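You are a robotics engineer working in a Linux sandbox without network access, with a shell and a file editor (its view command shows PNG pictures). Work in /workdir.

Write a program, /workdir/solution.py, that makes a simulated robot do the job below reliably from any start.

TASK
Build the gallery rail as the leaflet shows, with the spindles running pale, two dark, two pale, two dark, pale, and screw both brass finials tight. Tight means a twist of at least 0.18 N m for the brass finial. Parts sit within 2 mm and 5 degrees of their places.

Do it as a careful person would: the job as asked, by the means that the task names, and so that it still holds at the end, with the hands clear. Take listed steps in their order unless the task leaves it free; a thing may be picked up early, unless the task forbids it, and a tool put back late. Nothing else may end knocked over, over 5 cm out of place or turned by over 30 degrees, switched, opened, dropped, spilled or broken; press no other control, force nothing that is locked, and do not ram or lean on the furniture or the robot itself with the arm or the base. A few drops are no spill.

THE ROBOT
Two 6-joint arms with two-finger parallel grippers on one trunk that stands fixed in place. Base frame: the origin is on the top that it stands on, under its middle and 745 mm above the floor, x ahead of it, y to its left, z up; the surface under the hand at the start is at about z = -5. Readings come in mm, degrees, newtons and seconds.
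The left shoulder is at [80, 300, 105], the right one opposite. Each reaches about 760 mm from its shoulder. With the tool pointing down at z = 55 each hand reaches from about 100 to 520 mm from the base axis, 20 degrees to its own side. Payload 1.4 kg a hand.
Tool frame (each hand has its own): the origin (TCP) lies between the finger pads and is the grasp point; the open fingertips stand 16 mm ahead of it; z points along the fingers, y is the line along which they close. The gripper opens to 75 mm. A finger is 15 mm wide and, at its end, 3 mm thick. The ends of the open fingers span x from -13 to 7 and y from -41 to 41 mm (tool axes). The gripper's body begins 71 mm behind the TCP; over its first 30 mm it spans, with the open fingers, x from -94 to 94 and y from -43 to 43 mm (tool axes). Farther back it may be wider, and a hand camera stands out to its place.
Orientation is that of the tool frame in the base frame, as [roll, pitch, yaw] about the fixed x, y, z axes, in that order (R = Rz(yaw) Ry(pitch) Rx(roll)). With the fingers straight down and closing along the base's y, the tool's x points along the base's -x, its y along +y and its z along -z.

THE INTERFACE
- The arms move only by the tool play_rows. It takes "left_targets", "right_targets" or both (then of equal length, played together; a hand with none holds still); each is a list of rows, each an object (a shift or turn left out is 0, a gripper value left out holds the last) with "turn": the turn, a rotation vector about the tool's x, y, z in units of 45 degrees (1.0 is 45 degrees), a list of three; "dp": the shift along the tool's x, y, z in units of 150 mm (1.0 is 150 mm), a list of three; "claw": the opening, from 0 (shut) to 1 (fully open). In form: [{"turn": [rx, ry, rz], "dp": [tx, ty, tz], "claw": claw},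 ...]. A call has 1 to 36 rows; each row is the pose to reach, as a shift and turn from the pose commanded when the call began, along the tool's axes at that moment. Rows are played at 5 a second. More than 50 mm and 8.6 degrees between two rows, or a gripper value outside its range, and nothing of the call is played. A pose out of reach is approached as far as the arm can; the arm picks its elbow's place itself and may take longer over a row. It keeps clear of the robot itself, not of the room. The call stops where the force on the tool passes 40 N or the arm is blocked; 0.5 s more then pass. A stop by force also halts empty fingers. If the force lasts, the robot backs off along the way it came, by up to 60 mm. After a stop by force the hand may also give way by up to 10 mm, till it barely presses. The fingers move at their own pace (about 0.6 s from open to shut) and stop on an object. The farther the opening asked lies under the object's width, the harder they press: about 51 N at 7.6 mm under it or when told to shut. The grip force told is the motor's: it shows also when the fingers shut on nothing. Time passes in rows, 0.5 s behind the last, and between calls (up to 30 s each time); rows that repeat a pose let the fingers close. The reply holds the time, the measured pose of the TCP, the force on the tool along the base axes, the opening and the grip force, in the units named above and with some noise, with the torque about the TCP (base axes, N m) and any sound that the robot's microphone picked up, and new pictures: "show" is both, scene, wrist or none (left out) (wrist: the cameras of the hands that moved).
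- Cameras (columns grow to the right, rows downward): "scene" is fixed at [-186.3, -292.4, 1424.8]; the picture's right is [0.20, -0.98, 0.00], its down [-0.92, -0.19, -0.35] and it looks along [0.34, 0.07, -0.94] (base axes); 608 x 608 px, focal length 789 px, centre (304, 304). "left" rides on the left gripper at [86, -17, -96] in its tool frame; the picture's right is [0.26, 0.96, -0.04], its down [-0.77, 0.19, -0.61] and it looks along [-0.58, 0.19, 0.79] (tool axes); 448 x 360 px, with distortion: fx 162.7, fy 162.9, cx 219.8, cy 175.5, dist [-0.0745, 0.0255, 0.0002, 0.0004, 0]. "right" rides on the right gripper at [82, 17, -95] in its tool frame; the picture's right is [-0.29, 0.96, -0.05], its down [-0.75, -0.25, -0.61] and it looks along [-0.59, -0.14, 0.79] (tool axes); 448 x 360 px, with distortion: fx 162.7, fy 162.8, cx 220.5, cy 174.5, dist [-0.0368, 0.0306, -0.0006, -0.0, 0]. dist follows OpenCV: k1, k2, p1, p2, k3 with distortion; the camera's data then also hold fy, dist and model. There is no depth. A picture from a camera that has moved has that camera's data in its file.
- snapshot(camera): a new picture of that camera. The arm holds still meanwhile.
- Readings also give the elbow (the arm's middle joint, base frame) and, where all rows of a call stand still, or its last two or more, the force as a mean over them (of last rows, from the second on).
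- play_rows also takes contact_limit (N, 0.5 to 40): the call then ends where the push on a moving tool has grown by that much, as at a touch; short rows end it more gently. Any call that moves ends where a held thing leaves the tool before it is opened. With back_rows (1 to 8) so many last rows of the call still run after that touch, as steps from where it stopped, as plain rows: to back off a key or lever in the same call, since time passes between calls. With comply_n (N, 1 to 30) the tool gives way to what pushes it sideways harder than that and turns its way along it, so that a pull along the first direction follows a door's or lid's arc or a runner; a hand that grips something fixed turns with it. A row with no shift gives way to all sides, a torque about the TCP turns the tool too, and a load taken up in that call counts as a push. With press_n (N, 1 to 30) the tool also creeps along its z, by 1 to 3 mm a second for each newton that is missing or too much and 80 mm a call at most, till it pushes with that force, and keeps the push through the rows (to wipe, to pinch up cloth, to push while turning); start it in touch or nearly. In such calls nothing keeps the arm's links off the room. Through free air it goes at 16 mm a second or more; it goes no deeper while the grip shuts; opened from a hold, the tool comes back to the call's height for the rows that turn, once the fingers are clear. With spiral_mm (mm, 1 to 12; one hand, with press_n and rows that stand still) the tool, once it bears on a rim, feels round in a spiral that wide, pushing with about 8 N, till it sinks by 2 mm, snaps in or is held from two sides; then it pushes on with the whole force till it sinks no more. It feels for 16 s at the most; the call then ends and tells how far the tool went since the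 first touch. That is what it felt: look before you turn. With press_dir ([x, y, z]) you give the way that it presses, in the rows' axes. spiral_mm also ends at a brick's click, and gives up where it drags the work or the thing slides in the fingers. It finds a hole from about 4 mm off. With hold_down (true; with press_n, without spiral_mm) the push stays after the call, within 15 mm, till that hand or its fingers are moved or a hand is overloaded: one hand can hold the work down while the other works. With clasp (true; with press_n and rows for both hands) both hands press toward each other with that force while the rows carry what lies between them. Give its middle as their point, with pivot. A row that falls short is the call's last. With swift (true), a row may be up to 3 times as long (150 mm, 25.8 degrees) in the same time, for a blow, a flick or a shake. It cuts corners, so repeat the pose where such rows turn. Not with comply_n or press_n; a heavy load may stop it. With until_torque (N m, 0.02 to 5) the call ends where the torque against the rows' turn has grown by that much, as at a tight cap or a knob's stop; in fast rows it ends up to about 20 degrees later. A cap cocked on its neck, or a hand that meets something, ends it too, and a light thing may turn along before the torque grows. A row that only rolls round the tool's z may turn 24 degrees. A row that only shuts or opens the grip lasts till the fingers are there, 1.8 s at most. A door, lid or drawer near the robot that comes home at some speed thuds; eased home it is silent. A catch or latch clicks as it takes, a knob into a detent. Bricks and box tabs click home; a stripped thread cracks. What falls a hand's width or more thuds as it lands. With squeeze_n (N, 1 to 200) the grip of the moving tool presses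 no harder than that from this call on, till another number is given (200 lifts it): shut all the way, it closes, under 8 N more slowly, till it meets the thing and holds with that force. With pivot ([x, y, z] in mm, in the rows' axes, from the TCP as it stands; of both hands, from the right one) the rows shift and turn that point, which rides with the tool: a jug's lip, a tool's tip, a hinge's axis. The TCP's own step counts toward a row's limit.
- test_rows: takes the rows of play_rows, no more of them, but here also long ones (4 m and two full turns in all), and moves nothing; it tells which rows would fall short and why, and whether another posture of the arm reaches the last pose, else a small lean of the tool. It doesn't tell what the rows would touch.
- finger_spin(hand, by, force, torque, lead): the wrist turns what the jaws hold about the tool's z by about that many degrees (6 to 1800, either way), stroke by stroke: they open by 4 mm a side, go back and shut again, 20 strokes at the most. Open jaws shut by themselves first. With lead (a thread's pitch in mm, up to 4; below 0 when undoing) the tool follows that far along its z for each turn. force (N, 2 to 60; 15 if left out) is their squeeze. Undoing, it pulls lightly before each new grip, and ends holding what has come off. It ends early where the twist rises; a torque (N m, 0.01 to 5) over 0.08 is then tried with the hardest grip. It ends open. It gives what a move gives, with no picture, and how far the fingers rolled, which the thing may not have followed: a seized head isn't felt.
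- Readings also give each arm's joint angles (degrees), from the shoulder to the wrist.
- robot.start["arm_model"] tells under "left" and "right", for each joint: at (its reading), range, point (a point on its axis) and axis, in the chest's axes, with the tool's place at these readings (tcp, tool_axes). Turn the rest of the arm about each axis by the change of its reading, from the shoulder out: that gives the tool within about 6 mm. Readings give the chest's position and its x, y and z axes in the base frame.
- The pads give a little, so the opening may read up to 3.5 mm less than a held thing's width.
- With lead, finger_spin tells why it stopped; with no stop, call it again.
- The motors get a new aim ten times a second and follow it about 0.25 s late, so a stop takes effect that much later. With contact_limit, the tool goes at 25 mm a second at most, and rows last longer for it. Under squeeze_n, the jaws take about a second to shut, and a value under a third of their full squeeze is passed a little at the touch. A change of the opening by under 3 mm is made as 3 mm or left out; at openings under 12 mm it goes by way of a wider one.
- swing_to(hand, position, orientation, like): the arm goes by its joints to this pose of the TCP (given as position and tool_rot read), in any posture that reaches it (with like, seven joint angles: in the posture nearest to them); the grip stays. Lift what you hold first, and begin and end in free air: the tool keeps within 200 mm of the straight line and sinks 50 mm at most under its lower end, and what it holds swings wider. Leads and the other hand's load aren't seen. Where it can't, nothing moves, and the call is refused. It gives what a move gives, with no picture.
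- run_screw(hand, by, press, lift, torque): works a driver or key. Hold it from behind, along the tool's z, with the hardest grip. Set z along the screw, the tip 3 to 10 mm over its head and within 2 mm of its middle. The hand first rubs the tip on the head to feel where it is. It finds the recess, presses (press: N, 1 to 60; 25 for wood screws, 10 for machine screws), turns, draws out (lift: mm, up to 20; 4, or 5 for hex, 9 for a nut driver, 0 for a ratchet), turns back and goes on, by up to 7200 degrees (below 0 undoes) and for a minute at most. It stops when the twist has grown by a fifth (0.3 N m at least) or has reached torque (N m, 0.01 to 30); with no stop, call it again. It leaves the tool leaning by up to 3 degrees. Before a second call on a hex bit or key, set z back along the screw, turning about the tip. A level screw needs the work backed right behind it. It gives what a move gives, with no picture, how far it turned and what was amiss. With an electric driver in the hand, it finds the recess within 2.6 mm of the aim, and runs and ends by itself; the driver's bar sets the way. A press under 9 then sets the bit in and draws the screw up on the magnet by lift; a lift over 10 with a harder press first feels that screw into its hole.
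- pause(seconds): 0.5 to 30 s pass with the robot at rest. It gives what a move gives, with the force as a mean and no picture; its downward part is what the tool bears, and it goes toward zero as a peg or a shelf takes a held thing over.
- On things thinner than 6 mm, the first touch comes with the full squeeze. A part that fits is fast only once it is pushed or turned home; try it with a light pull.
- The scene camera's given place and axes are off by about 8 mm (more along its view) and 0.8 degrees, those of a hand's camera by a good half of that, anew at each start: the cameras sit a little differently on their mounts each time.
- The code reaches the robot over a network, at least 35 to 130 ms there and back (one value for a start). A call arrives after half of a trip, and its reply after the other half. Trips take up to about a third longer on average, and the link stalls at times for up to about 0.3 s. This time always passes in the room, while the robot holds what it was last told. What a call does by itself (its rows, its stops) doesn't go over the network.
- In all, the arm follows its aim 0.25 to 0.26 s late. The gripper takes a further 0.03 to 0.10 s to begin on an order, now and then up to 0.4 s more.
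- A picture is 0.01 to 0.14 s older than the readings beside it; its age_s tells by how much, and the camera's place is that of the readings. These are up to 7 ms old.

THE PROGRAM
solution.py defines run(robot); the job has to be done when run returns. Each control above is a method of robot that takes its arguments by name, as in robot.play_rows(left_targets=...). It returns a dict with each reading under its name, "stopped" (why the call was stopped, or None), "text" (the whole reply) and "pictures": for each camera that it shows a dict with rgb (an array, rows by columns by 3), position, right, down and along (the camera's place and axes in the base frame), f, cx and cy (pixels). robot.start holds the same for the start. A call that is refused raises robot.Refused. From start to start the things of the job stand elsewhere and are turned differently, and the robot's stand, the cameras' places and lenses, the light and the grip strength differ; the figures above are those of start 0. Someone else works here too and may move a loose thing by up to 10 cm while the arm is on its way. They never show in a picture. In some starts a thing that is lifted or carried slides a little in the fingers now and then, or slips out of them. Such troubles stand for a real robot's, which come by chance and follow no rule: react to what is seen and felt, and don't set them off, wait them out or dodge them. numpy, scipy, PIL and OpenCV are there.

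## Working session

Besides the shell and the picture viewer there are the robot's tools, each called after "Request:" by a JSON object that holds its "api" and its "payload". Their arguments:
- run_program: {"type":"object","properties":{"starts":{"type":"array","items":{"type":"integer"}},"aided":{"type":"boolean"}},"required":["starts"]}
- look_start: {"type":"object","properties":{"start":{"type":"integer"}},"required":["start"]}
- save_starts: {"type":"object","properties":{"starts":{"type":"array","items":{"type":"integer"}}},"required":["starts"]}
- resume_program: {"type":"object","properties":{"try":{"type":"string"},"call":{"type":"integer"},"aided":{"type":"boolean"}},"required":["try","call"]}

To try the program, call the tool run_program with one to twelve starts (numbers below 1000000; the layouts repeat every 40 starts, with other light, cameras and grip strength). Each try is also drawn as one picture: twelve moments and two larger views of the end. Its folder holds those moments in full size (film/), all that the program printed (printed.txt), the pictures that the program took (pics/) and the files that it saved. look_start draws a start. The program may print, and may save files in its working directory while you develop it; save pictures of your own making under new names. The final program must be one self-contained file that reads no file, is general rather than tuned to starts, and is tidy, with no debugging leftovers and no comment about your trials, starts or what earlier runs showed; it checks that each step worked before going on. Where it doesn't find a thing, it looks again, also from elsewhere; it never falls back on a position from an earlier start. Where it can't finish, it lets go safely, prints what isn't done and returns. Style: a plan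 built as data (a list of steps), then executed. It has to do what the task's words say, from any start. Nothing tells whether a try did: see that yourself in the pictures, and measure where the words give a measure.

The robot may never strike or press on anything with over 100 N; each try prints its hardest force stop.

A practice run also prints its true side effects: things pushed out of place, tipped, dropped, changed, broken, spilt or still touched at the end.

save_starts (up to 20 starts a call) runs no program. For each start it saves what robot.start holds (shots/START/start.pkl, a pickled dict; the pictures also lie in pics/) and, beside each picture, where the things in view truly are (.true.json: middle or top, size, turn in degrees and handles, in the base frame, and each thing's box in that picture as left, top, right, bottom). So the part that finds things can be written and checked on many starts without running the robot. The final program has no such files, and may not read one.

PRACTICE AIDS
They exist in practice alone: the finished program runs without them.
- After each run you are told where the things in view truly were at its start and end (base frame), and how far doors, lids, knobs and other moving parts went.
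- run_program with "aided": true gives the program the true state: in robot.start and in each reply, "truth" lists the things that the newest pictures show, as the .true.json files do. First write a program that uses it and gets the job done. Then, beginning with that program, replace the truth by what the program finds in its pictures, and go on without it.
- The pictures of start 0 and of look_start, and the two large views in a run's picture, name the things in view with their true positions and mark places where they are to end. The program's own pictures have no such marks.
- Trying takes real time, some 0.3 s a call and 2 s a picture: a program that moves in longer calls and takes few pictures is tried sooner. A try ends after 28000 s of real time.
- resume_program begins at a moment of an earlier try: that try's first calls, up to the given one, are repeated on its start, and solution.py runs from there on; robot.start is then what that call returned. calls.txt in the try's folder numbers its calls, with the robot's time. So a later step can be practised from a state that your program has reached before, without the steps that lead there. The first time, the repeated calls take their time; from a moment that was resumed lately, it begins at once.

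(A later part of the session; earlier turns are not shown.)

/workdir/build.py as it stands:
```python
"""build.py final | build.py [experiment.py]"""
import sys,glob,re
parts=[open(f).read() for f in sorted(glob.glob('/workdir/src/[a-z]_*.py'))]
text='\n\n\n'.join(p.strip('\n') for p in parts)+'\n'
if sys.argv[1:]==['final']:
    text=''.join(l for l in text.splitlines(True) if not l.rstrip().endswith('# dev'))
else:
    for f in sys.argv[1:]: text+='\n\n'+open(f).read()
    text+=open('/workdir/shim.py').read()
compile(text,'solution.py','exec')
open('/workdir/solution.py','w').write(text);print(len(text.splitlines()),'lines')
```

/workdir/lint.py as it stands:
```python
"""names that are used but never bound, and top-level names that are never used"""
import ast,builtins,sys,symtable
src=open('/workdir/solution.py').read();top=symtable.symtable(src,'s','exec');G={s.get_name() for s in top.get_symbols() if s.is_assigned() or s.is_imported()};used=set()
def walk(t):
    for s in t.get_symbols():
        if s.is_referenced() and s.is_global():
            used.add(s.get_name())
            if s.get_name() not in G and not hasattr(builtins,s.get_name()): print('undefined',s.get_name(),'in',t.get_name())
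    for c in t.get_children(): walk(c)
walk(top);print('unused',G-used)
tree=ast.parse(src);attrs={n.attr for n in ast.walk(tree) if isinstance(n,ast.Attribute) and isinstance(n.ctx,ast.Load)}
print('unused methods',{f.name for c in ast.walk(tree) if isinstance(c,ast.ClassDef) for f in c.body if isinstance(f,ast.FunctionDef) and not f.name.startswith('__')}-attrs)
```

```bash
cd /workdir && python build.py final && python lint.py; awk 'length>120' solution.py | wc -l; grep -nE "trace|truth|save_state|pickle|open\(|# dev|seen\(|report\(|start [0-9]|earlier|trial|TODO|debug" solution.py; sed -n 1,30p solution.py; sed -n '/^class Thing/,/^# ---/p' solution.py
```

```text
2594 lines
unused {'leaning_cost', 'run'}
unused methods set()
0
1414:        earlier = np.array([each.joints for each in bench.calibration.sightings if each.side == arm.side] + [LOOKOUT])
1415:        novelty = cdist(postures * (1, 1, 1, 1, 1.5, 0.7), earlier * (1, 1, 1, 1, 1.5, 0.7)).min(1)
1442:    """Gives earlier hand pictures the benefit of the calibration as it now stands."""
1449:def close_view(bench, things, earlier):
1450:    """A picture of things from close by, from another side than the earlier ones, and with the board if it can be."""
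1461:        novelty = reduce(np.minimum, [angle_between(sides, (view.eye - target) @ telling) for view in earlier], 50)
1462:        if shape is FALLEN[RAIL] and not earlier:
"""Builds the gallery rail with two arms.

The clamped board is the reference for everything: each hand picture that shows it refines a
model of the arms' errors, and every part is found by fitting its known shape to pictures, both
where it lies and while it is held.  Lengths are in mm, angles in degrees, poses are 4 x 4.
"""
import itertools
from contextlib import contextmanager, suppress
from dataclasses import dataclass, replace
from functools import lru_cache, reduce
from typing import Callable

import cv2
import numpy as np
from scipy import ndimage
from scipy.linalg import block_diag
from scipy.spatial import ConvexHull
from scipy.spatial.distance import cdist
from scipy.spatial.transform import Rotation


# ----------------------------------------------------------------------------- geometry

X, Y, UP = np.eye(3)
RANDOM = np.random.default_rng(0)


def norm(v):
    return np.linalg.norm(v, axis=-1)

class Thing:
    shape: Shape
    frame: np.ndarray
    label: str = ""
    wear: np.ndarray = 0.0      # added costs of the grips that have been used on it
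    turned: float = 0.0         # how far it has been screwed down
    doubtful: bool = False      # it may not be where the frame says
    stray: bool = False         # it has fallen onto something, and its pose is only roughly known
    mistaken: tuple = ()        # places where it was taken to have fallen
    misfits: int = 0            # how often it did not go all the way into a seat
    false_alarms: int = 0       # how often it was missed and then found in the same place

    def least_share(self):
        """How much of its outline has to show for it to count as seen."""
        return (0.62 if self.shape is FINIAL else 0.5) * 0.75 ** self.false_alarms

    def boxes(self):
        return [part.moved(self.frame) for part in self.shape.boxes]

    def middle(self):
        return origin(self.frame @ shift(self.shape.middle))

    def probes(self):
        return place(self.frame, self.shape.inside)

    def contents(self):
        return [Thing(SPINDLE, self.frame @ shift(hole)) for hole in BLOCK_HOLES if self.shape is SPINDLE_BLOCK]


def circle(count):
    return rotation(np.arange(count)[:, None] * 360 / count * UP)[:, :, 0]


def turned(*sections):
    """Convex pieces of a turned part, each from its heights and radii."""
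    return [np.vstack([circle(20) * radius + height * UP for height, radius in section]) for section in sections]


def upright(width, depth, bottom, top):
    return box((-width / 2, -depth / 2, bottom), (width / 2, depth / 2, top))


def spins(count):
    return turn(UP, np.arange(count) * 360 / count)


def lying(length, radius):
    return shift((-length / 2, 0, radius)) @ turn(Y, 90)


def rail_stance(roll):
    """The rail on the table, rolled about its length by a multiple of a right angle."""
    return shift((13 if roll % 180 else 8) * UP) @ turn(X, roll) @ shift(-8 * UP)


def rims(centres, radius, face, square=False):
    """Marks for round or square holes in a face that looks up (1) or down (-1)."""
    ways = np.repeat(circle(4), 2, 0) if square else circle(8)
    along = np.cross(ways, UP) * np.resize([0.45, -0.45], 8)[:, None] * square
    points = np.vstack([centre + (ways + along) * radius for centre in np.array(centres, float)])
    return points, np.tile(-ways, (len(centres), 1)), np.tile(face * UP, (len(points), 1))


def brim(width, height):
    """Marks where the sides of a square post meet its top."""
    faces = np.repeat(circle(4), 5, 0)
    points = width * (faces / 2 + np.cross(faces, UP) * np.resize(np.linspace(-1, 1, 5) / 3, 20)[:, None])
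    return points + height * UP, np.tile(UP, (20, 1)), faces


def boxy(name, colour, boxes, stances, twins, *marks):
    return Shape(name, colour, [part.corners() for part in boxes], boxes, stances, twins,
                 tuple(np.vstack(column) for column in zip(*marks)))


AS_IS = np.eye(4)
HOLES = [np.array([40.0 * number - 140, 0, 0]) for number in range(8)]
RODS = [np.array([-180.0, 0, 0]), np.array([180.0, 0, 0])]
BOARD_THICKNESS, ROD_TOP, POST_HEIGHT, RAIL_THICKNESS = 28.0, 87.0, 60.0, 16.0
TABLE, SPINDLE_TENON, TOP_TENON, POST_TENON = -BOARD_THICKNESS, 15.0, 8.0, 17.0
PARTS_TOP = TABLE + 92          # no loose part stands higher
LEAD_IN, PITCH = 5.0, 1.0       # how far a finial slips over its rod unturned, and how far a turn takes it
BLOCK_HOLES = [np.array([x, y, 24 - SPINDLE_TENON]) for x in (-25.0, 25.0) for y in (-66, -22, 22, 66)]

BOARD = boxy("board", "warm", [box((-215, -25, -BOARD_THICKNESS), (215, 85, 0))], [], spins(1))
BOARD_TOP = boxy("board top", "warm", [box((-215, -25, -0.01), (215, 85, 0))], [], spins(1),
                 rims(HOLES, 4.2, 1), rims(RODS, 8.2, 1, square=True))
CLAMPS = boxy("clamps", "any", [upright(66, 32, -BOARD_THICKNESS, 18).moved(shift((x, 67, 0))) for x in (-231, 231)],
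              [], spins(1))
ROD = Shape("rod", "any", turned([(0, 2.9), (ROD_TOP, 2.9)]), [upright(6, 6, 0, ROD_TOP)], [], spins(1))
SPINDLE = Shape("spindle", "any",
                turned([(0, 2.6), (1.5, 4), (15, 4)], [(15, 8), (21.5, 8), (24, 5)],
                       [(24, 4.8), (30, 7.3), (35, 8), (42, 7.2), (57, 4.6)], [(57, 5.5), (60, 5.5)],
                       [(60, 7), (75, 7)], [(75, 4), (81.5, 4), (83, 2.6)]),
                [upright(8, 8, 0, 83), upright(15, 15, 15, 75)], [lying(83, 8)], spins(24))
POST = boxy("post", "warm", [upright(24, 24, POST_TENON, 77), upright(16, 16, 0, POST_TENON)],
            [AS_IS, lying(77, 12), shift(77 * UP) @ turn(X, 180)], spins(4), brim(24, 77))
RAIL = boxy("rail", "warm", [upright(400, 26, 0, RAIL_THICKNESS)], [AS_IS], spins(2),
            rims([rod + RAIL_THICKNESS * UP for rod in RODS], 3.5, 1))
FINIAL = Shape("finial", "warm",
               turned([(0.6, 10.5), (3.2, 10.5), (5.6, 7)], [(5.6, 6.8), (10, 6.8)],
                      [(10, 6.8), (13.5, 10.6), (17.5, 12.2), (25.5, 12.2), (30, 10.4), (33.6, 6.6), (37.4, 0.6)]),
               [upright(22, 22, 0, 36)], [lying(38, 13), AS_IS, shift(34 * UP) @ turn(X, 180)], spins(24))
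FALLEN = {RAIL: replace(RAIL, stances=[rail_stance(roll) for roll in (0, 90, 180, 270)]),
          SPINDLE: replace(SPINDLE, stances=SPINDLE.stances + [AS_IS, shift(83 * UP) @ turn(X, 180)])}
GALLERY = boxy("gallery", "warm", [upright(400, 26, 0, POST_HEIGHT + RAIL_THICKNESS)], [], spins(1))
SPINDLE_BLOCK = boxy("spindle block", "any", [upright(90, 176, 0, 24)], [AS_IS], spins(2))
POST_BLOCK = boxy("post block", "dark", [upright(110, 60, 0, 24)],
                  [AS_IS, shift((0, 12, 30)) @ turn(X, 90), lying(24, 55)], spins(2))
LEAFLET = boxy("leaflet", "bright", [upright(420, 4, 0, 304)], [turn(X, -30)], spins(1))
LEAFLET.boxes.append(box((-210, 0, 0), (210, 195, 6)).moved(turn(X, 30)))


# ----------------------------------------------------------------------------- pictures
```

```bash
cd /workdir && sed -n 140,320p src/i_survey.py | grep -v "# dev$"
```

```text
        arm.travel(postures[(novelty - effort(arm.joints, postures) / 40).argmax()])
        views.append(arm.look())
    return views


def learn_errors(bench, arm, views):
    """Fits an arm's errors to its pictures of the board, beginning with the one that makes them agree best."""
    calibration, tries = bench.calibration, [(0, [])]
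    proven = [sighting for sighting in calibration.sightings if sighting.side in calibration.proven]
    for first in range(len(views)):
        calibration.rest_on(proven)
        for view in views[first:] + views[:first] + views:
            arm.trim = np.zeros(6)
            arm.sight_board(view)
        tries.append((sum(sorted(view.anchored for view in views)[-5:]) / 5, calibration.sightings))
        if tries[-1][0] > 0.94:
            break
    agreement, sightings = max(tries, key=lambda each: each[0])
    calibration.rest_on(sightings if agreement > 0.82 else proven)
    if agreement <= 0.82:
        raise Trouble(f"the {arm.name} hand's pictures of the board do not agree")
    calibration.proven.add(arm.side)


def refresh(bench, views):
    """Gives earlier hand pictures the benefit of the calibration as it now stands."""
    for view in views:
        if view.arm:
            view.arm.trim = np.zeros(6)
            view.frame = view.arm.tool(view.joints) @ bench.calibration.mount(view.arm.side)


def close_view(bench, things, earlier):
    """A picture of things from close by, from another side than the earlier ones, and with the board if it can be."""
    points = np.vstack([thing.probes() for thing in things])
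    points, options = points[RANDOM.permutation(len(points))[:50]], []
    target = (points.min(0) + points.max(0)) / 2
    covers, nearest = bench.but(*things, *bench.near(target)), 160 + 0.6 * norm(points - target).max()
    shape = things[0].shape
    telling = things[0].frame[:3, 1:3] if shape.name == RAIL.name else np.eye(3)    # it looks alike all along
    for arm, distances in itertools.product(bench.arms, ((nearest, nearest + 80), (nearest + 80, nearest + 230))):
        room = replace(arm.room(FULL_OPENING), floor=PARTS_TOP)
        postures, tools, eyes = viewpoints(arm, room, target, distances)
        sides = (eyes - target) @ telling
        novelty = reduce(np.minimum, [angle_between(sides, (view.eye - target) @ telling) for view in earlier], 50)
        if shape is FALLEN[RAIL] and not earlier:
            novelty = -angle_between(sides, UP @ telling)       # from straight above, its width tells how it lies
        merit = 150 * share_in_sight(arm, tools, points, covers, room.robot)
        merit += 30 * board_in_sight(arm, tools, room.robot) + novelty - norm(eyes - target) / 5
        merit -= (effort(arm.joints, postures) + effort(arm.other.joints, PARKED)) / 40
        options += [(value, arm, posture) for value, posture in zip(merit, postures)]
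    if not options:
        raise Trouble("no hand gets a view of that spot")
    _, arm, posture = max(options, key=lambda option: option[0])
    arm.travel(posture, FULL_OPENING)
    return arm.look()


def overlaps(thing, others):
    """Whether the thing would reach into one of the large things whose places are well known."""
    large = [other for other in others if other.shape in (BOARD, RAIL, SPINDLE_BLOCK) and not other.doubtful]
    return any(part.distance(thing.probes()).min() < -4 for other in large for part in other.boxes())


def recognise(views, shapes, centre, reach, others):
    """The thing of one of these shapes whose outline two of the views show best near a point, if any."""
    found = []
    for shape in shapes:
        for clarity, spot, stance in search(views, shape, others, scattered(centre, reach, 3000 + 100 * reach)):
            if clarity < 0.3 * len(views):
                continue
            standing, covers = abs(stance[2, 2]) > 0.5, others + Thing(shape, flat(spot)).contents()
            swings = {POST: (0, 30, 60)}.get(shape, (0,)) if standing else range(0, 360, 30 if shape is FINIAL else 180)
            for swing in swings:
                guess = flat(spot + (0, 0, 0, swing))
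                fits = [fit([view], shape, guess, RESTING, covers, (6, 4, 3, 2, 2), stance) for view in views]
                fits = sorted(fits, key=lambda each: -each.share * min(each.matched, 40))[:2]
                apart = norm(origin(fits[0].frame) - origin(fits[1].frame))
                outline = np.mean([each.share * min(each.matched / 12, 1) for each in fits])
                merit = outline + clarity / len(views) / 2 - apart / 100
                thing = Thing(shape, levelled(fits[0].frame) @ stance)
                found += [(merit, thing)] * (not overlaps(thing, others))
    return max(found, key=lambda each: each[0], default=(0, None))


def stocked(bench, views, thing):
    """Whether a block shows at least half of the spindles that are not known to be elsewhere."""
    contents = thing.contents()
    shares = [fit(views, SPINDLE, each.frame, looseness(0.5, 2), {thing, *contents} - {each}).share
              for each in contents]
    return sum(share > 0.5 for share in shares) >= (len(contents) - len(bench.all_of(SPINDLE))) // 2


def examine(bench, guess, shapes, views):
    """What close pictures, which are added to the views, show at the place of a guess."""
    close = []
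    for enough in (np.inf, 1.05, 0.95, 0.85):
        with bench.imagined(added=[guess]):
            close.append(close_view(bench, [guess], close))
        views.append(close[-1])
        if len(close) > 1:
            merit, thing = recognise(close, shapes, guess.middle(), 40, bench.things)
            if merit > enough and stocked(bench, close, thing):
                return thing
            if merit < 0.4 + 0.08 * len(close):
                break
    return None


def levelled(frame):
    return flat([*origin(frame)[:2], TABLE, heading(frame)])


def find(bench, views, shapes, around=None):
    """A thing of one of these shapes, not yet known: picks likely spots, near the board first, and looks closely."""
    mistaken = []
    for reach in (400, 400, np.inf, np.inf):
        spots = on_table(bench, strewn(bench, 100000) if around is None else scattered(around, 160, 15000))
        spots = spots[(BOARD.bounds.distance(spots[:, :3]) < reach) | (around is not None)]
        for spot in mistaken:
            spots = spots[norm(spots[:, :2] - spot[:2]) > 70]
        if not len(spots):
            break
        candidates = [search(views, shape, bench.things, spots)[0] + (shape,) for shape in shapes]
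        clarity, spot, stance, shape = max(candidates, key=lambda each: each[0])
        if clarity < 0.5:
            continue
        with suppress(Trouble):
            if thing := examine(bench, Thing(shape, flat(spot) @ stance), shapes, views):
                return thing
        mistaken.append(spot)
    return None


def sketch(bench, views, shape):
    """Enters a large thing where the views show it best, without a closer look."""
    spots = strewn(bench, 60000) if shape is LEAFLET else on_table(bench, strewn(bench, 60000))
    clarity, spot, stance = search(views, shape, bench.but(*bench.all_of(shape)), spots)[0]
    bench.things = bench.but(*bench.all_of(shape)) + [Thing(shape, flat(spot) @ stance)][:int(clarity > 0.5)]


def survey_board(bench):
    """Finds the board and learns each arm's errors by it."""
    views = bench.views
    for swings in (SWINGS, WIDER_SWINGS):
        if not bench.board_found:
            views += sweep(bench, swings)
            find_board(bench, views + [overview(bench)])
            refresh(bench, views)
    if not bench.board_found:
        raise Trouble("the board is nowhere to be seen")
    views.append(overview(bench))
    sketch(bench, views, LEAFLET)
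    for arm in bench.arms:
        if not bench.calibration.knows(arm):
            close = board_views(bench, arm)
            learn_errors(bench, arm, close)
            views += close
    refresh(bench, views)
    for shape in (LEAFLET, POST_BLOCK):
        sketch(bench, views, shape)


def survey_parts(bench):
    for kinds, count in (([RAIL], 1), ([SPINDLE_BLOCK], 1), ([POST, FINIAL], 2)):
        while shapes := [shape for shape in kinds if len(bench.all_of(shape)) < count]:
            thing = find(bench, bench.views, shapes)
            if not thing:
                bench.views = sweep(bench, WIDER_SWINGS) + [overview(bench)]
                raise Trouble(f"a {shapes[0].name} is still missing")
            bench.things += [thing] + thing.contents()
    bench.floor = TABLE
```

Request:
{"api": "run_program", "payload": {"starts": [215,216,217,218,219,220]}}

```text
start 215: the program ran to its end; ended at 1101 s after 697 calls; force stops 0; side effects: none; picture: runs/056_start215/film.png
truly, at the start (base frame, mm): ash spindle middle [338.0, 328.0, 42.0], turned -16.0 degrees; walnut spindle middle [378.0, 348.0, 42.0], turned -165.0 degrees; walnut spindle middle [237.0, 333.0, 42.0], turned 173.0 degrees; ash spindle middle [260.0, 289.0, 42.0], turned 159.0 degrees; ash spindle middle [355.0, 393.0, 42.0], turned -138.0 degrees; walnut spindle middle [316.0, 373.0, 42.0], turned 65.0 degrees; walnut spindle middle [299.0, 308.0, 42.0], turned 84.0 degrees; ash spindle middle [277.0, 353.0, 42.0], turned 30.0 degrees; gallery post middle [403.0, 106.0, 30.0], turned 106.0 degrees; gallery post middle [554.0, -343.0, 30.0], turned -139.0 degrees; top rail middle [211.0, -174.0, -1.0], turned -66.0 degrees; brass finial middle [486.0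, -192.0, 4.0], turned 87.0 degrees; brass finial middle [339.0, -350.0, 4.0], turned 62.0 degrees; post block middle [442.0, -369.0, 3.0], turned -106.0 degrees; spindle block middle [308.0, 341.0, 3.0], turned -63.0 degrees; gallery rail leaflet middle [583.0, 52.0, 124.0], turned -79.0 degrees
truly, at the end (base frame, mm): ash spindle middle [249.0, -8.0, 46.0], turned -93.0 degrees; walnut spindle middle [240.0, 30.0, 46.0], turned 123.0 degrees; walnut spindle middle [279.0, -125.0, 46.0], turned 67.0 degrees; ash spindle middle [289.0, -163.0, 46.0], turned 45.0 degrees; ash spindle middle [220.0, 108.0, 46.0], turned 133.0 degrees; walnut spindle middle [230.0, 69.0, 46.0], turned -7.0 degrees; walnut spindle middle [269.0, -86.0, 46.0], turned 0.0 degrees; ash spindle middle [259.0, -47.0, 46.0], turned -60.0 degrees; gallery post middle [210.0, 147.0, 41.0], turned 104.0 degrees; gallery post middle [298.0, -202.0, 41.0], turned -76.0 degrees; top rail middle [254.0, -27.0, 87.0], turned -76.0 degrees; brass finial middle [298.0, -202.0, 112.0], turned -98.0 degrees; brass finial middle [210.0, 147.0, 112.0], turned -94.0 degrees; spindle block middle [307.0, 342.0, 3.0], turned -63.0 degrees; post block middle [442.0, -369.0, 3.0], turned -106.0 degrees
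The gallery rail is built and both finials are tight.

start 216: the program ran to its end; ended at 1086 s after 602 calls; force stops 0; side effects: none; picture: runs/056_start216/film.png
truly, at the start (base frame, mm): ash spindle middle [248.0, 23.0, 44.0], turned 54.0 degrees; walnut spindle middle [206.0, 36.0, 44.0], turned 10.0 degrees; walnut spindle middle [122.0, 63.0, 44.0], turned -176.0 degrees; ash spindle middle [164.0, 50.0, 44.0], turned 166.0 degrees; ash spindle middle [263.0, 70.0, 44.0], turned -147.0 degrees; walnut spindle middle [138.0, 111.0, 44.0], turned 12.0 degrees; walnut spindle middle [179.0, 97.0, 44.0], turned 173.0 degrees; ash spindle middle [221.0, 84.0, 44.0], turned -164.0 degrees; gallery post middle [534.0, -490.0, 33.0], turned -156.0 degrees; gallery post middle [365.0, -592.0, 33.0], turned 0.0 degrees; top rail middle [463.0, -260.0, 2.0], turned -92.0 degrees; brass finial middle [290.0, -263.0, 7.0], turned -96.0 degrees; brass finial middle [341.0, -536.0, 7.0], turned 46.0 degrees; gallery rail leaflet middle [617.0, -230.0, 127.0], turned -86.0 degrees; spindle block middle [193.0, 67.0, 6.0], turned -108.0 degrees; post block middle [515.0, -597.0, 6.0], turned -76.0 degrees
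truly, at the end (base frame, mm): ash spindle middle [344.0, -390.0, 48.0], turned 0.0 degrees; walnut spindle middle [340.0, -350.0, 48.0], turned -68.0 degrees; ash spindle middle [316.0, -111.0, 48.0], turned 103.0 degrees; ash spindle middle [332.0, -271.0, 48.0], turned 150.0 degrees; walnut spindle middle [336.0, -311.0, 48.0], turned -73.0 degrees; walnut spindle middle [324.0, -191.0, 48.0], turned 124.0 degrees; ash spindle middle [328.0, -231.0, 48.0], turned 142.0 degrees; gallery post middle [312.0, -72.0, 44.0], turned -84.0 degrees; gallery post middle [348.0, -430.0, 44.0], turned 96.0 degrees; top rail middle [330.0, -250.0, 90.0], turned -84.0 degrees; brass finial middle [312.0, -72.0, 115.0], turned -127.0 degrees; brass finial middle [348.0, -430.0, 115.0], turned -158.0 degrees; post block middle [515.0, -597.0, 6.0], turned -76.0 degrees; chest top middle [228.0, 910.0, 21.0], turned -84.0 degrees
Trying to lay the finials within reach: the finial does not show where it was.
The gallery rail is built and both finials are tight.

start 217: the program ran to its end; ended at 1248 s after 709 calls; force stops 0; side effects: none; picture: runs/056_start217/film.png
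truly, at the start (base frame, mm): ash spindle middle [153.0, 558.0, 46.0], turned -162.0 degrees; walnut spindle middle [180.0, 516.0, 46.0], turned 171.0 degrees; walnut spindle middle [143.0, 492.0, 46.0], turned 174.0 degrees; ash spindle middle [228.0, 605.0, 46.0], turned -162.0 degrees; ash spindle middle [190.0, 581.0, 46.0], turned 12.0 degrees; walnut spindle middle [217.0, 539.0, 46.0], turned 50.0 degrees; walnut spindle middle [254.0, 563.0, 46.0], turned -91.0 degrees; ash spindle middle [116.0, 534.0, 46.0], turned -87.0 degrees; gallery post middle [294.0, -266.0, 34.0], turned 21.0 degrees; gallery post middle [380.0, -247.0, 34.0], turned 112.0 degrees; top rail middle [401.0, 187.0, 3.0], turned -84.0 degrees; brass finial middle [339.0, -142.0, 8.0], turned -147.0 degrees; brass finial middle [166.0, -13.0, 8.0], turned -71.0 degrees; gallery rail leaflet middle [556.0, 361.0, 128.0], turned -87.0 degrees; post block middle [472.0, -89.0, 7.0], turned -124.0 degrees; spindle block middle [185.0, 549.0, 7.0], turned -58.0 degrees
truly, at the end (base frame, mm): walnut spindle middle [286.0, 142.0, 50.0], turned 64.0 degrees; walnut spindle middle [295.0, 103.0, 50.0], turned 63.0 degrees; ash spindle middle [305.0, 64.0, 50.0], turned 103.0 degrees; gallery post middle [314.0, 25.0, 45.0], turned 103.0 degrees; top rail middle [272.0, 201.0, 91.0], turned -77.0 degrees; brass finial middle [314.0, 25.0, 116.0], turned -156.0 degrees; spindle block middle [185.0, 549.0, 7.0], turned -57.0 degrees
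The gallery rail is built and both finials are tight.

start 218: the program ran to its end; ended at 1113 s after 653 calls; force stops 0; side effects: none; picture: runs/056_start218/film.png
truly, at the start (base frame, mm): ash spindle middle [342.0, 475.0, 49.0], turned 87.0 degrees; walnut spindle middle [290.0, 516.0, 49.0], turned 109.0 degrees; walnut spindle middle [203.0, 499.0, 49.0], turned 169.0 degrees; ash spindle middle [213.0, 450.0, 49.0], turned 137.0 degrees; ash spindle middle [333.0, 524.0, 49.0], turned -110.0 degrees; walnut spindle middle [256.0, 458.0, 49.0], turned 117.0 degrees; walnut spindle middle [246.0, 507.0, 49.0], turned -55.0 degrees; ash spindle middle [299.0, 467.0, 49.0], turned 52.0 degrees; gallery post middle [381.0, -288.0, 37.0], turned 174.0 degrees; gallery post middle [469.0, -108.0, 37.0], turned 179.0 degrees; top rail middle [174.0, -38.0, 6.0], turned 115.0 degrees; brass finial middle [507.0, 5.0, 11.0], turned 117.0 degrees; brass finial middle [421.0, -312.0, 11.0], turned -68.0 degrees; post block middle [454.0, -209.0, 10.0], turned -102.0 degrees; spindle block middle [273.0, 487.0, 10.0], turned -79.0 degrees
truly, at the end (base frame, mm): ash spindle middle [310.0, 294.0, 53.0], turned 66.0 degrees; walnut spindle middle [311.0, 214.0, 53.0], turned 28.0 degrees; walnut spindle middle [313.0, 54.0, 53.0], turned 27.0 degrees; ash spindle middle [313.0, 14.0, 53.0], turned -30.0 degrees; ash spindle middle [311.0, 174.0, 53.0], turned 164.0 degrees; walnut spindle middle [311.0, 254.0, 53.0], turned 100.0 degrees; walnut spindle middle [312.0, 94.0, 53.0], turned -169.0 degrees; ash spindle middle [312.0, 134.0, 53.0], turned -34.0 degrees; gallery post middle [313.0, -26.0, 48.0], turned -90.0 degrees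; gallery post middle [310.0, 334.0, 48.0], turned -90.0 degrees; top rail middle [312.0, 154.0, 94.0], turned 91.0 degrees; brass finial middle [310.0, 334.0, 119.0], turned -120.0 degrees; brass finial middle [313.0, -26.0, 119.0], turned -63.0 degrees; spindle block middle [273.0, 487.0, 10.0], turned -79.0 degrees
The gallery rail is built and both finials are tight.

start 219: the program ran to its end; ended at 1142 s after 635 calls; force stops 0; side effects: none; picture: runs/056_start219/film.png
truly, at the start (base frame, mm): ash spindle middle [397.0, 213.0, 47.0], turned -168.0 degrees; walnut spindle middle [355.0, 200.0, 47.0], turned 72.0 degrees; walnut spindle middle [271.0, 175.0, 47.0], turned -156.0 degrees; ash spindle middle [313.0, 187.0, 47.0], turned 131.0 degrees; ash spindle middle [383.0, 261.0, 47.0], turned 131.0 degrees; walnut spindle middle [341.0, 248.0, 47.0], turned -20.0 degrees; walnut spindle middle [299.0, 235.0, 47.0], turned 107.0 degrees; ash spindle middle [256.0, 223.0, 47.0], turned 3.0 degrees; gallery post middle [352.0, -486.0, 35.0], turned 168.0 degrees; gallery post middle [229.0, -446.0, 35.0], turned 24.0 degrees; top rail middle [235.0, -178.0, 5.0], turned 82.0 degrees; brass finial middle [457.0, -268.0, 10.0], turned 24.0 degrees; brass finial middle [464.0, -377.0, 10.0], turned 78.0 degrees; spindle block middle [327.0, 218.0, 9.0], turned -73.0 degrees; post block middle [439.0, -512.0, 9.0], turned -72.0 degrees; gallery rail leaflet middle [630.0, 6.0, 129.0], turned -79.0 degrees
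truly, at the end (base frame, mm): ash spindle middle [340.0, -264.0, 51.0], turned 130.0 degrees; walnut spindle middle [340.0, -224.0, 51.0], turned -4.0 degrees; walnut spindle middle [339.0, -184.0, 51.0], turned 162.0 degrees; ash spindle middle [338.0, -144.0, 51.0], turned 42.0 degrees; ash spindle middle [335.0, 16.0, 51.0], turned 51.0 degrees; walnut spindle middle [335.0, -24.0, 51.0], turned -76.0 degrees; walnut spindle middle [336.0, -64.0, 51.0], turned 48.0 degrees; ash spindle middle [337.0, -104.0, 51.0], turned -80.0 degrees; gallery post middle [341.0, -304.0, 46.0], turned -178.0 degrees; gallery post middle [334.0, 56.0, 46.0], turned 91.0 degrees; top rail middle [338.0, -124.0, 93.0], turned 91.0 degrees; brass finial middle [341.0, -304.0, 118.0], turned 144.0 degrees; brass finial middle [334.0, 56.0, 118.0], turned -106.0 degrees; post block middle [439.0, -512.0, 9.0], turned -72.0 degrees; spindle block middle [327.0, 218.0, 9.0], turned -73.0 degrees
The gallery rail is built and both finials are tight.

start 220: the program ran to its end; ended at 1178 s after 655 calls; force stops 0; side effects: none; picture: runs/056_start220/film.png
truly, at the start (base frame, mm): ash spindle middle [415.0, 255.0, 47.0], turned -44.0 degrees; walnut spindle middle [458.0, 248.0, 47.0], turned -28.0 degrees; walnut spindle middle [372.0, 263.0, 47.0], turned 15.0 degrees; ash spindle middle [328.0, 270.0, 47.0], turned -81.0 degrees; ash spindle middle [380.0, 312.0, 47.0], turned -95.0 degrees; walnut spindle middle [467.0, 297.0, 47.0], turned 127.0 degrees; walnut spindle middle [423.0, 305.0, 47.0], turned 137.0 degrees; ash spindle middle [336.0, 319.0, 47.0], turned -167.0 degrees; gallery post middle [51.0, -128.0, 8.0], turned 5.0 degrees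; gallery post middle [252.0, -534.0, 35.0], turned 124.0 degrees; top rail middle [395.0, -59.0, 4.0], turned -94.0 degrees; brass finial middle [164.0, -139.0, 9.0], turned -44.0 degrees; brass finial middle [441.0, -343.0, 9.0], turned -98.0 degrees; spindle block middle [397.0, 284.0, 8.0], turned -99.0 degrees; post block middle [328.0, -471.0, 8.0], turned -57.0 degrees; gallery rail leaflet middle [590.0, -132.0, 129.0], turned -90.0 degrees
truly, at the end (base frame, mm): ash spindle middle [287.0, 65.0, 51.0], turned -120.0 degrees; walnut spindle middle [287.0, 25.0, 51.0], turned -77.0 degrees; walnut spindle middle [284.0, -135.0, 51.0], turned -68.0 degrees; ash spindle middle [285.0, -55.0, 51.0], turned -146.0 degrees; ash spindle middle [283.0, -215.0, 51.0], turned -147.0 degrees; walnut spindle middle [286.0, -15.0, 51.0], turned 62.0 degrees; walnut spindle middle [284.0, -175.0, 51.0], turned 55.0 degrees; ash spindle middle [285.0, -95.0, 51.0], turned 129.0 degrees; gallery post middle [282.0, -255.0, 46.0], turned 88.0 degrees; gallery post middle [288.0, 105.0, 46.0], turned -91.0 degrees; top rail middle [285.0, -76.0, 92.0], turned -91.0 degrees; brass finial middle [288.0, 105.0, 117.0], turned -106.0 degrees; brass finial middle [282.0, -255.0, 117.0], turned -108.0 degrees; post block middle [328.0, -471.0, 8.0], turned -57.0 degrees; spindle block middle [397.0, 284.0, 8.0], turned -99.0 degrees
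Trying to put the right finial on its rod: the finial slipped out of the fingers.
The gallery rail is built and both finials are tight.
```

View /workdir/runs/056_start217/film.png

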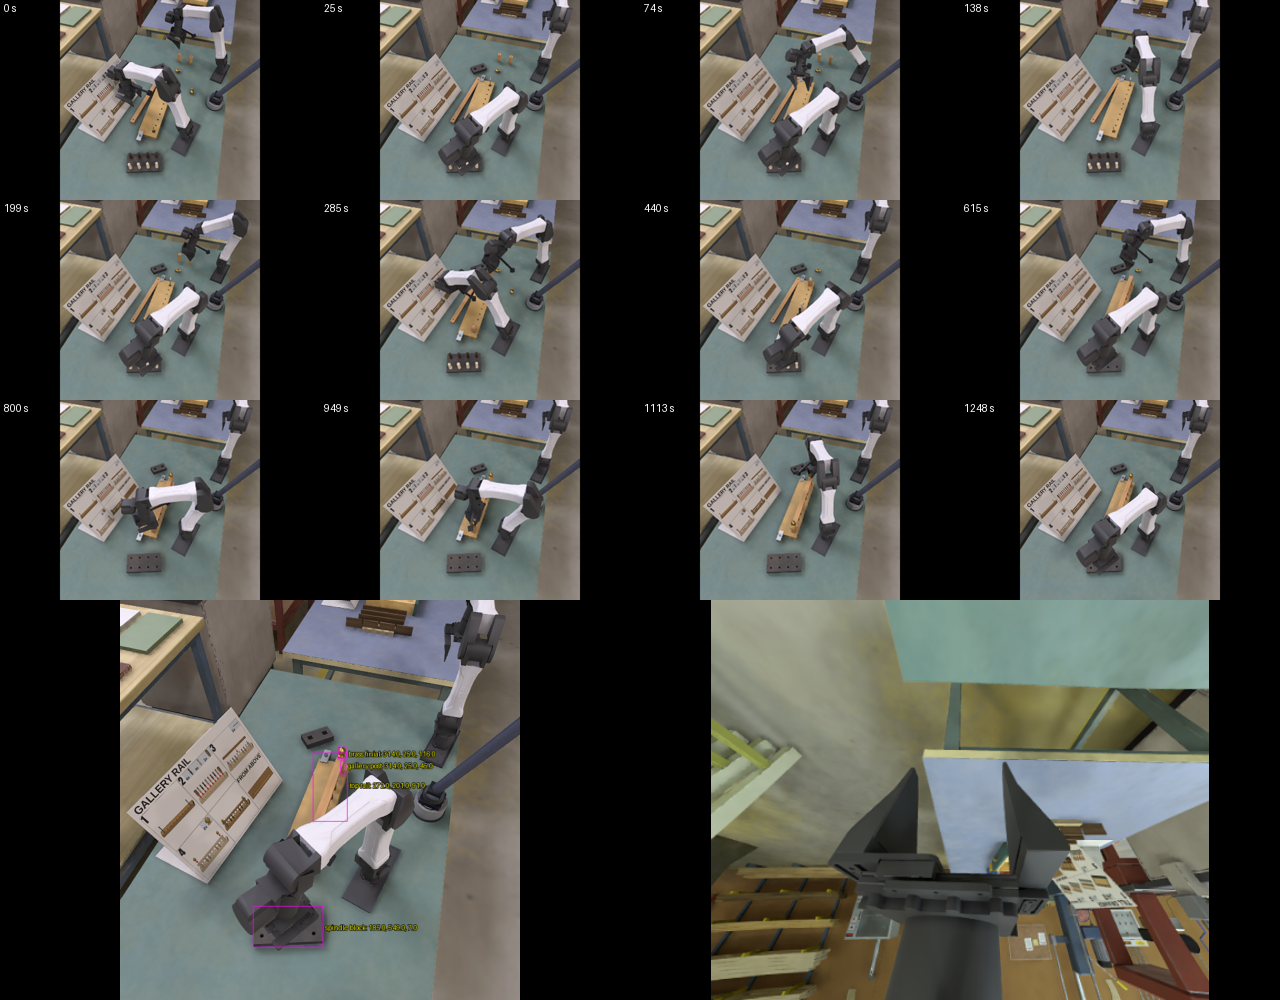

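```bash
cd /workdir && cp solution.py final_056.py; ls runs/056_start217 runs/056_start217/film; ls runs/056_start217/pics | grep png | tail -12; ls runs/056_start216/pics | grep png | tail -6; tail -5 runs/056_start217/calls.txt
```

```text
runs/056_start217:
calls.txt
film
film.png
pics
printed.txt
solution.py

runs/056_start217/film:
00_0s.png
01_25s.png
02_74s.png
03_138s.png
04_199s.png
05_285s.png
06_440s.png
07_615s.png
08_800s.png
09_949s.png
10_1113s.png
11_1248s.png
603_left.png
604_right.png
606_left.png
607_right.png
612_left.png
613_right.png
617_left.png
618_right.png
621_left.png
624_left.png
684_left.png
686_left.png
533_right.png
534_left.png
537_right.png
539_right.png
599_right.png
601_right.png
705 1238.6 s play_rows
706 1239.8 s play_rows
707 1242.1 s play_rows
708 1243.8 s play_rows
709 1247.7 s play_rows
```

```bash
cd /workdir && python - <<'E'
from PIL import Image
F=['056_start217/pics/618_right.png','056_start217/pics/684_left.png','056_start217/pics/624_left.png','056_start216/pics/534_left.png']
W=Image.new('RGB',(3*600,2*482))
for i,f in enumerate(F): W.paste(Image.open('runs/'+f).resize((600,482),Image.LANCZOS),((i%2)*600,(i//2)*482))
im=Image.open('runs/056_start217/film/10_1113s.png');s=im.size[0];print(im.size)
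W.paste(im.crop((int(s*.35),int(s*.3),int(s*.62),int(s*.735))).resize((600,964),Image.LANCZOS),(1200,0))
W.save('v/end217.png')
E
```

```text
(640, 400)
```

View /workdir/v/end217.png

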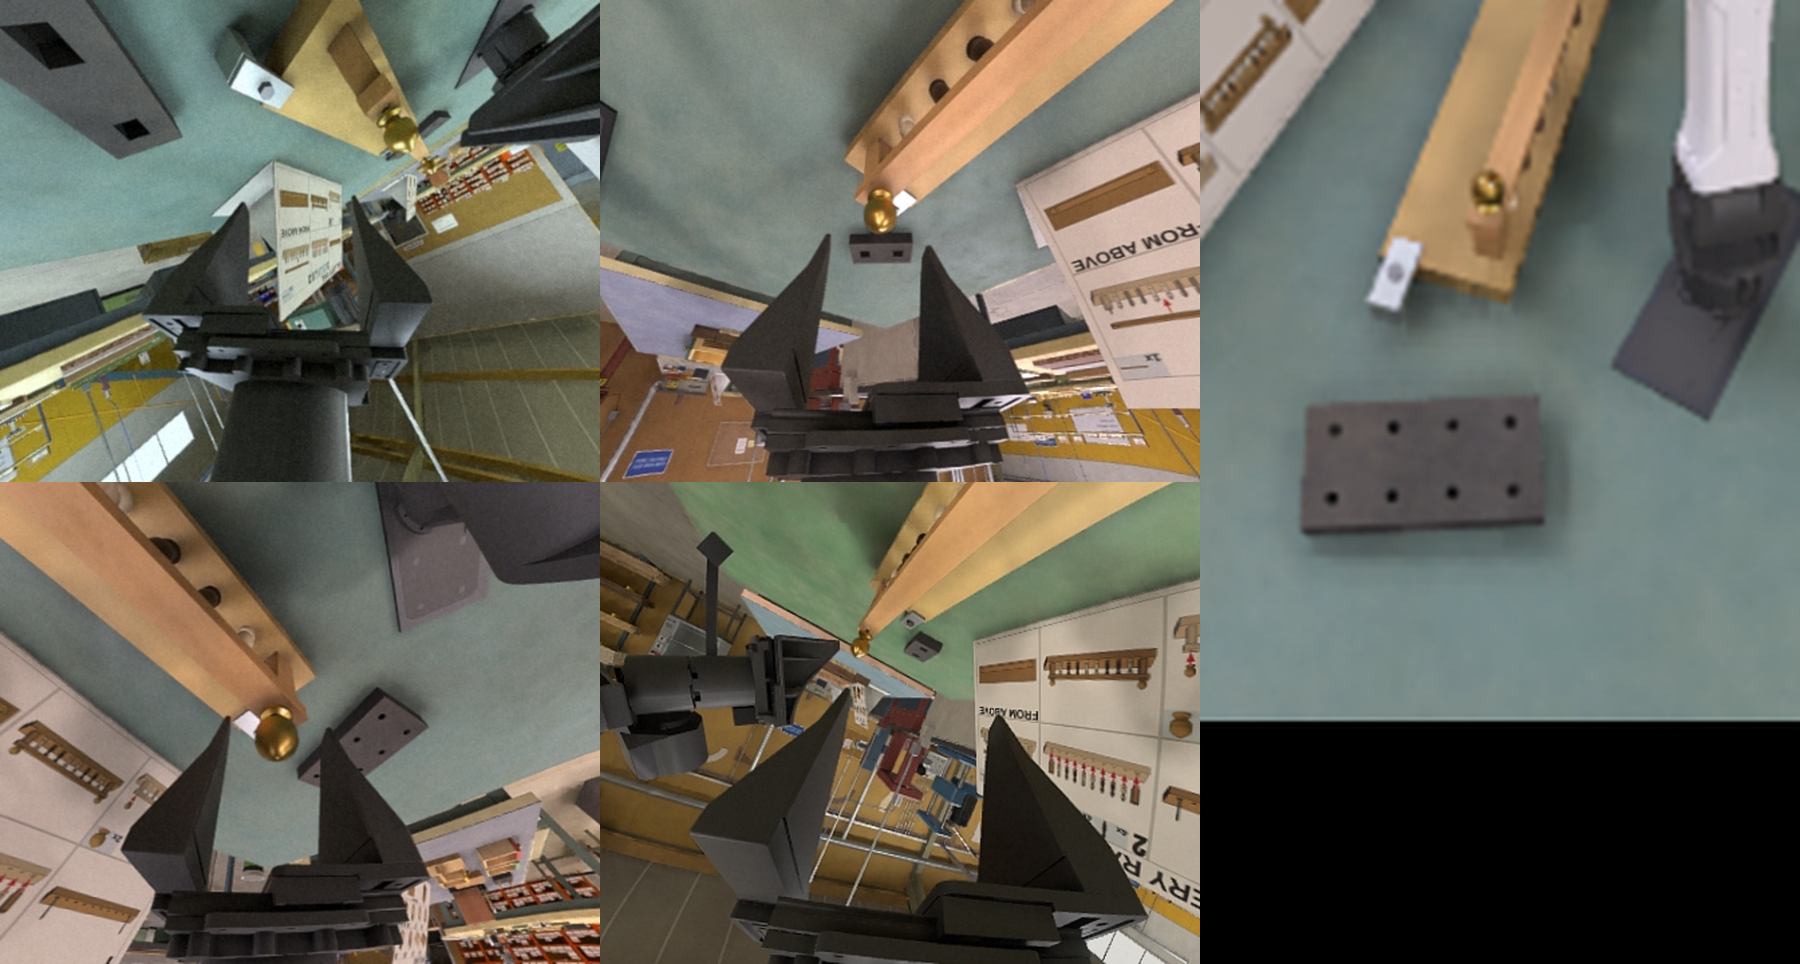

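```bash
cd /workdir && python - <<'E'
from PIL import Image
import glob
W=Image.new('RGB',(1240,482))
W.paste(Image.open('runs/056_start216/pics/537_right.png').resize((600,482),Image.LANCZOS),(0,0))
W.paste(Image.open(sorted(glob.glob('runs/056_start216/film/*'))[-1]).crop((160,80,480,320)).resize((640,480),Image.LANCZOS),(600,0))
W.save('v/end216.png')
E
```

```text
(no output)
```

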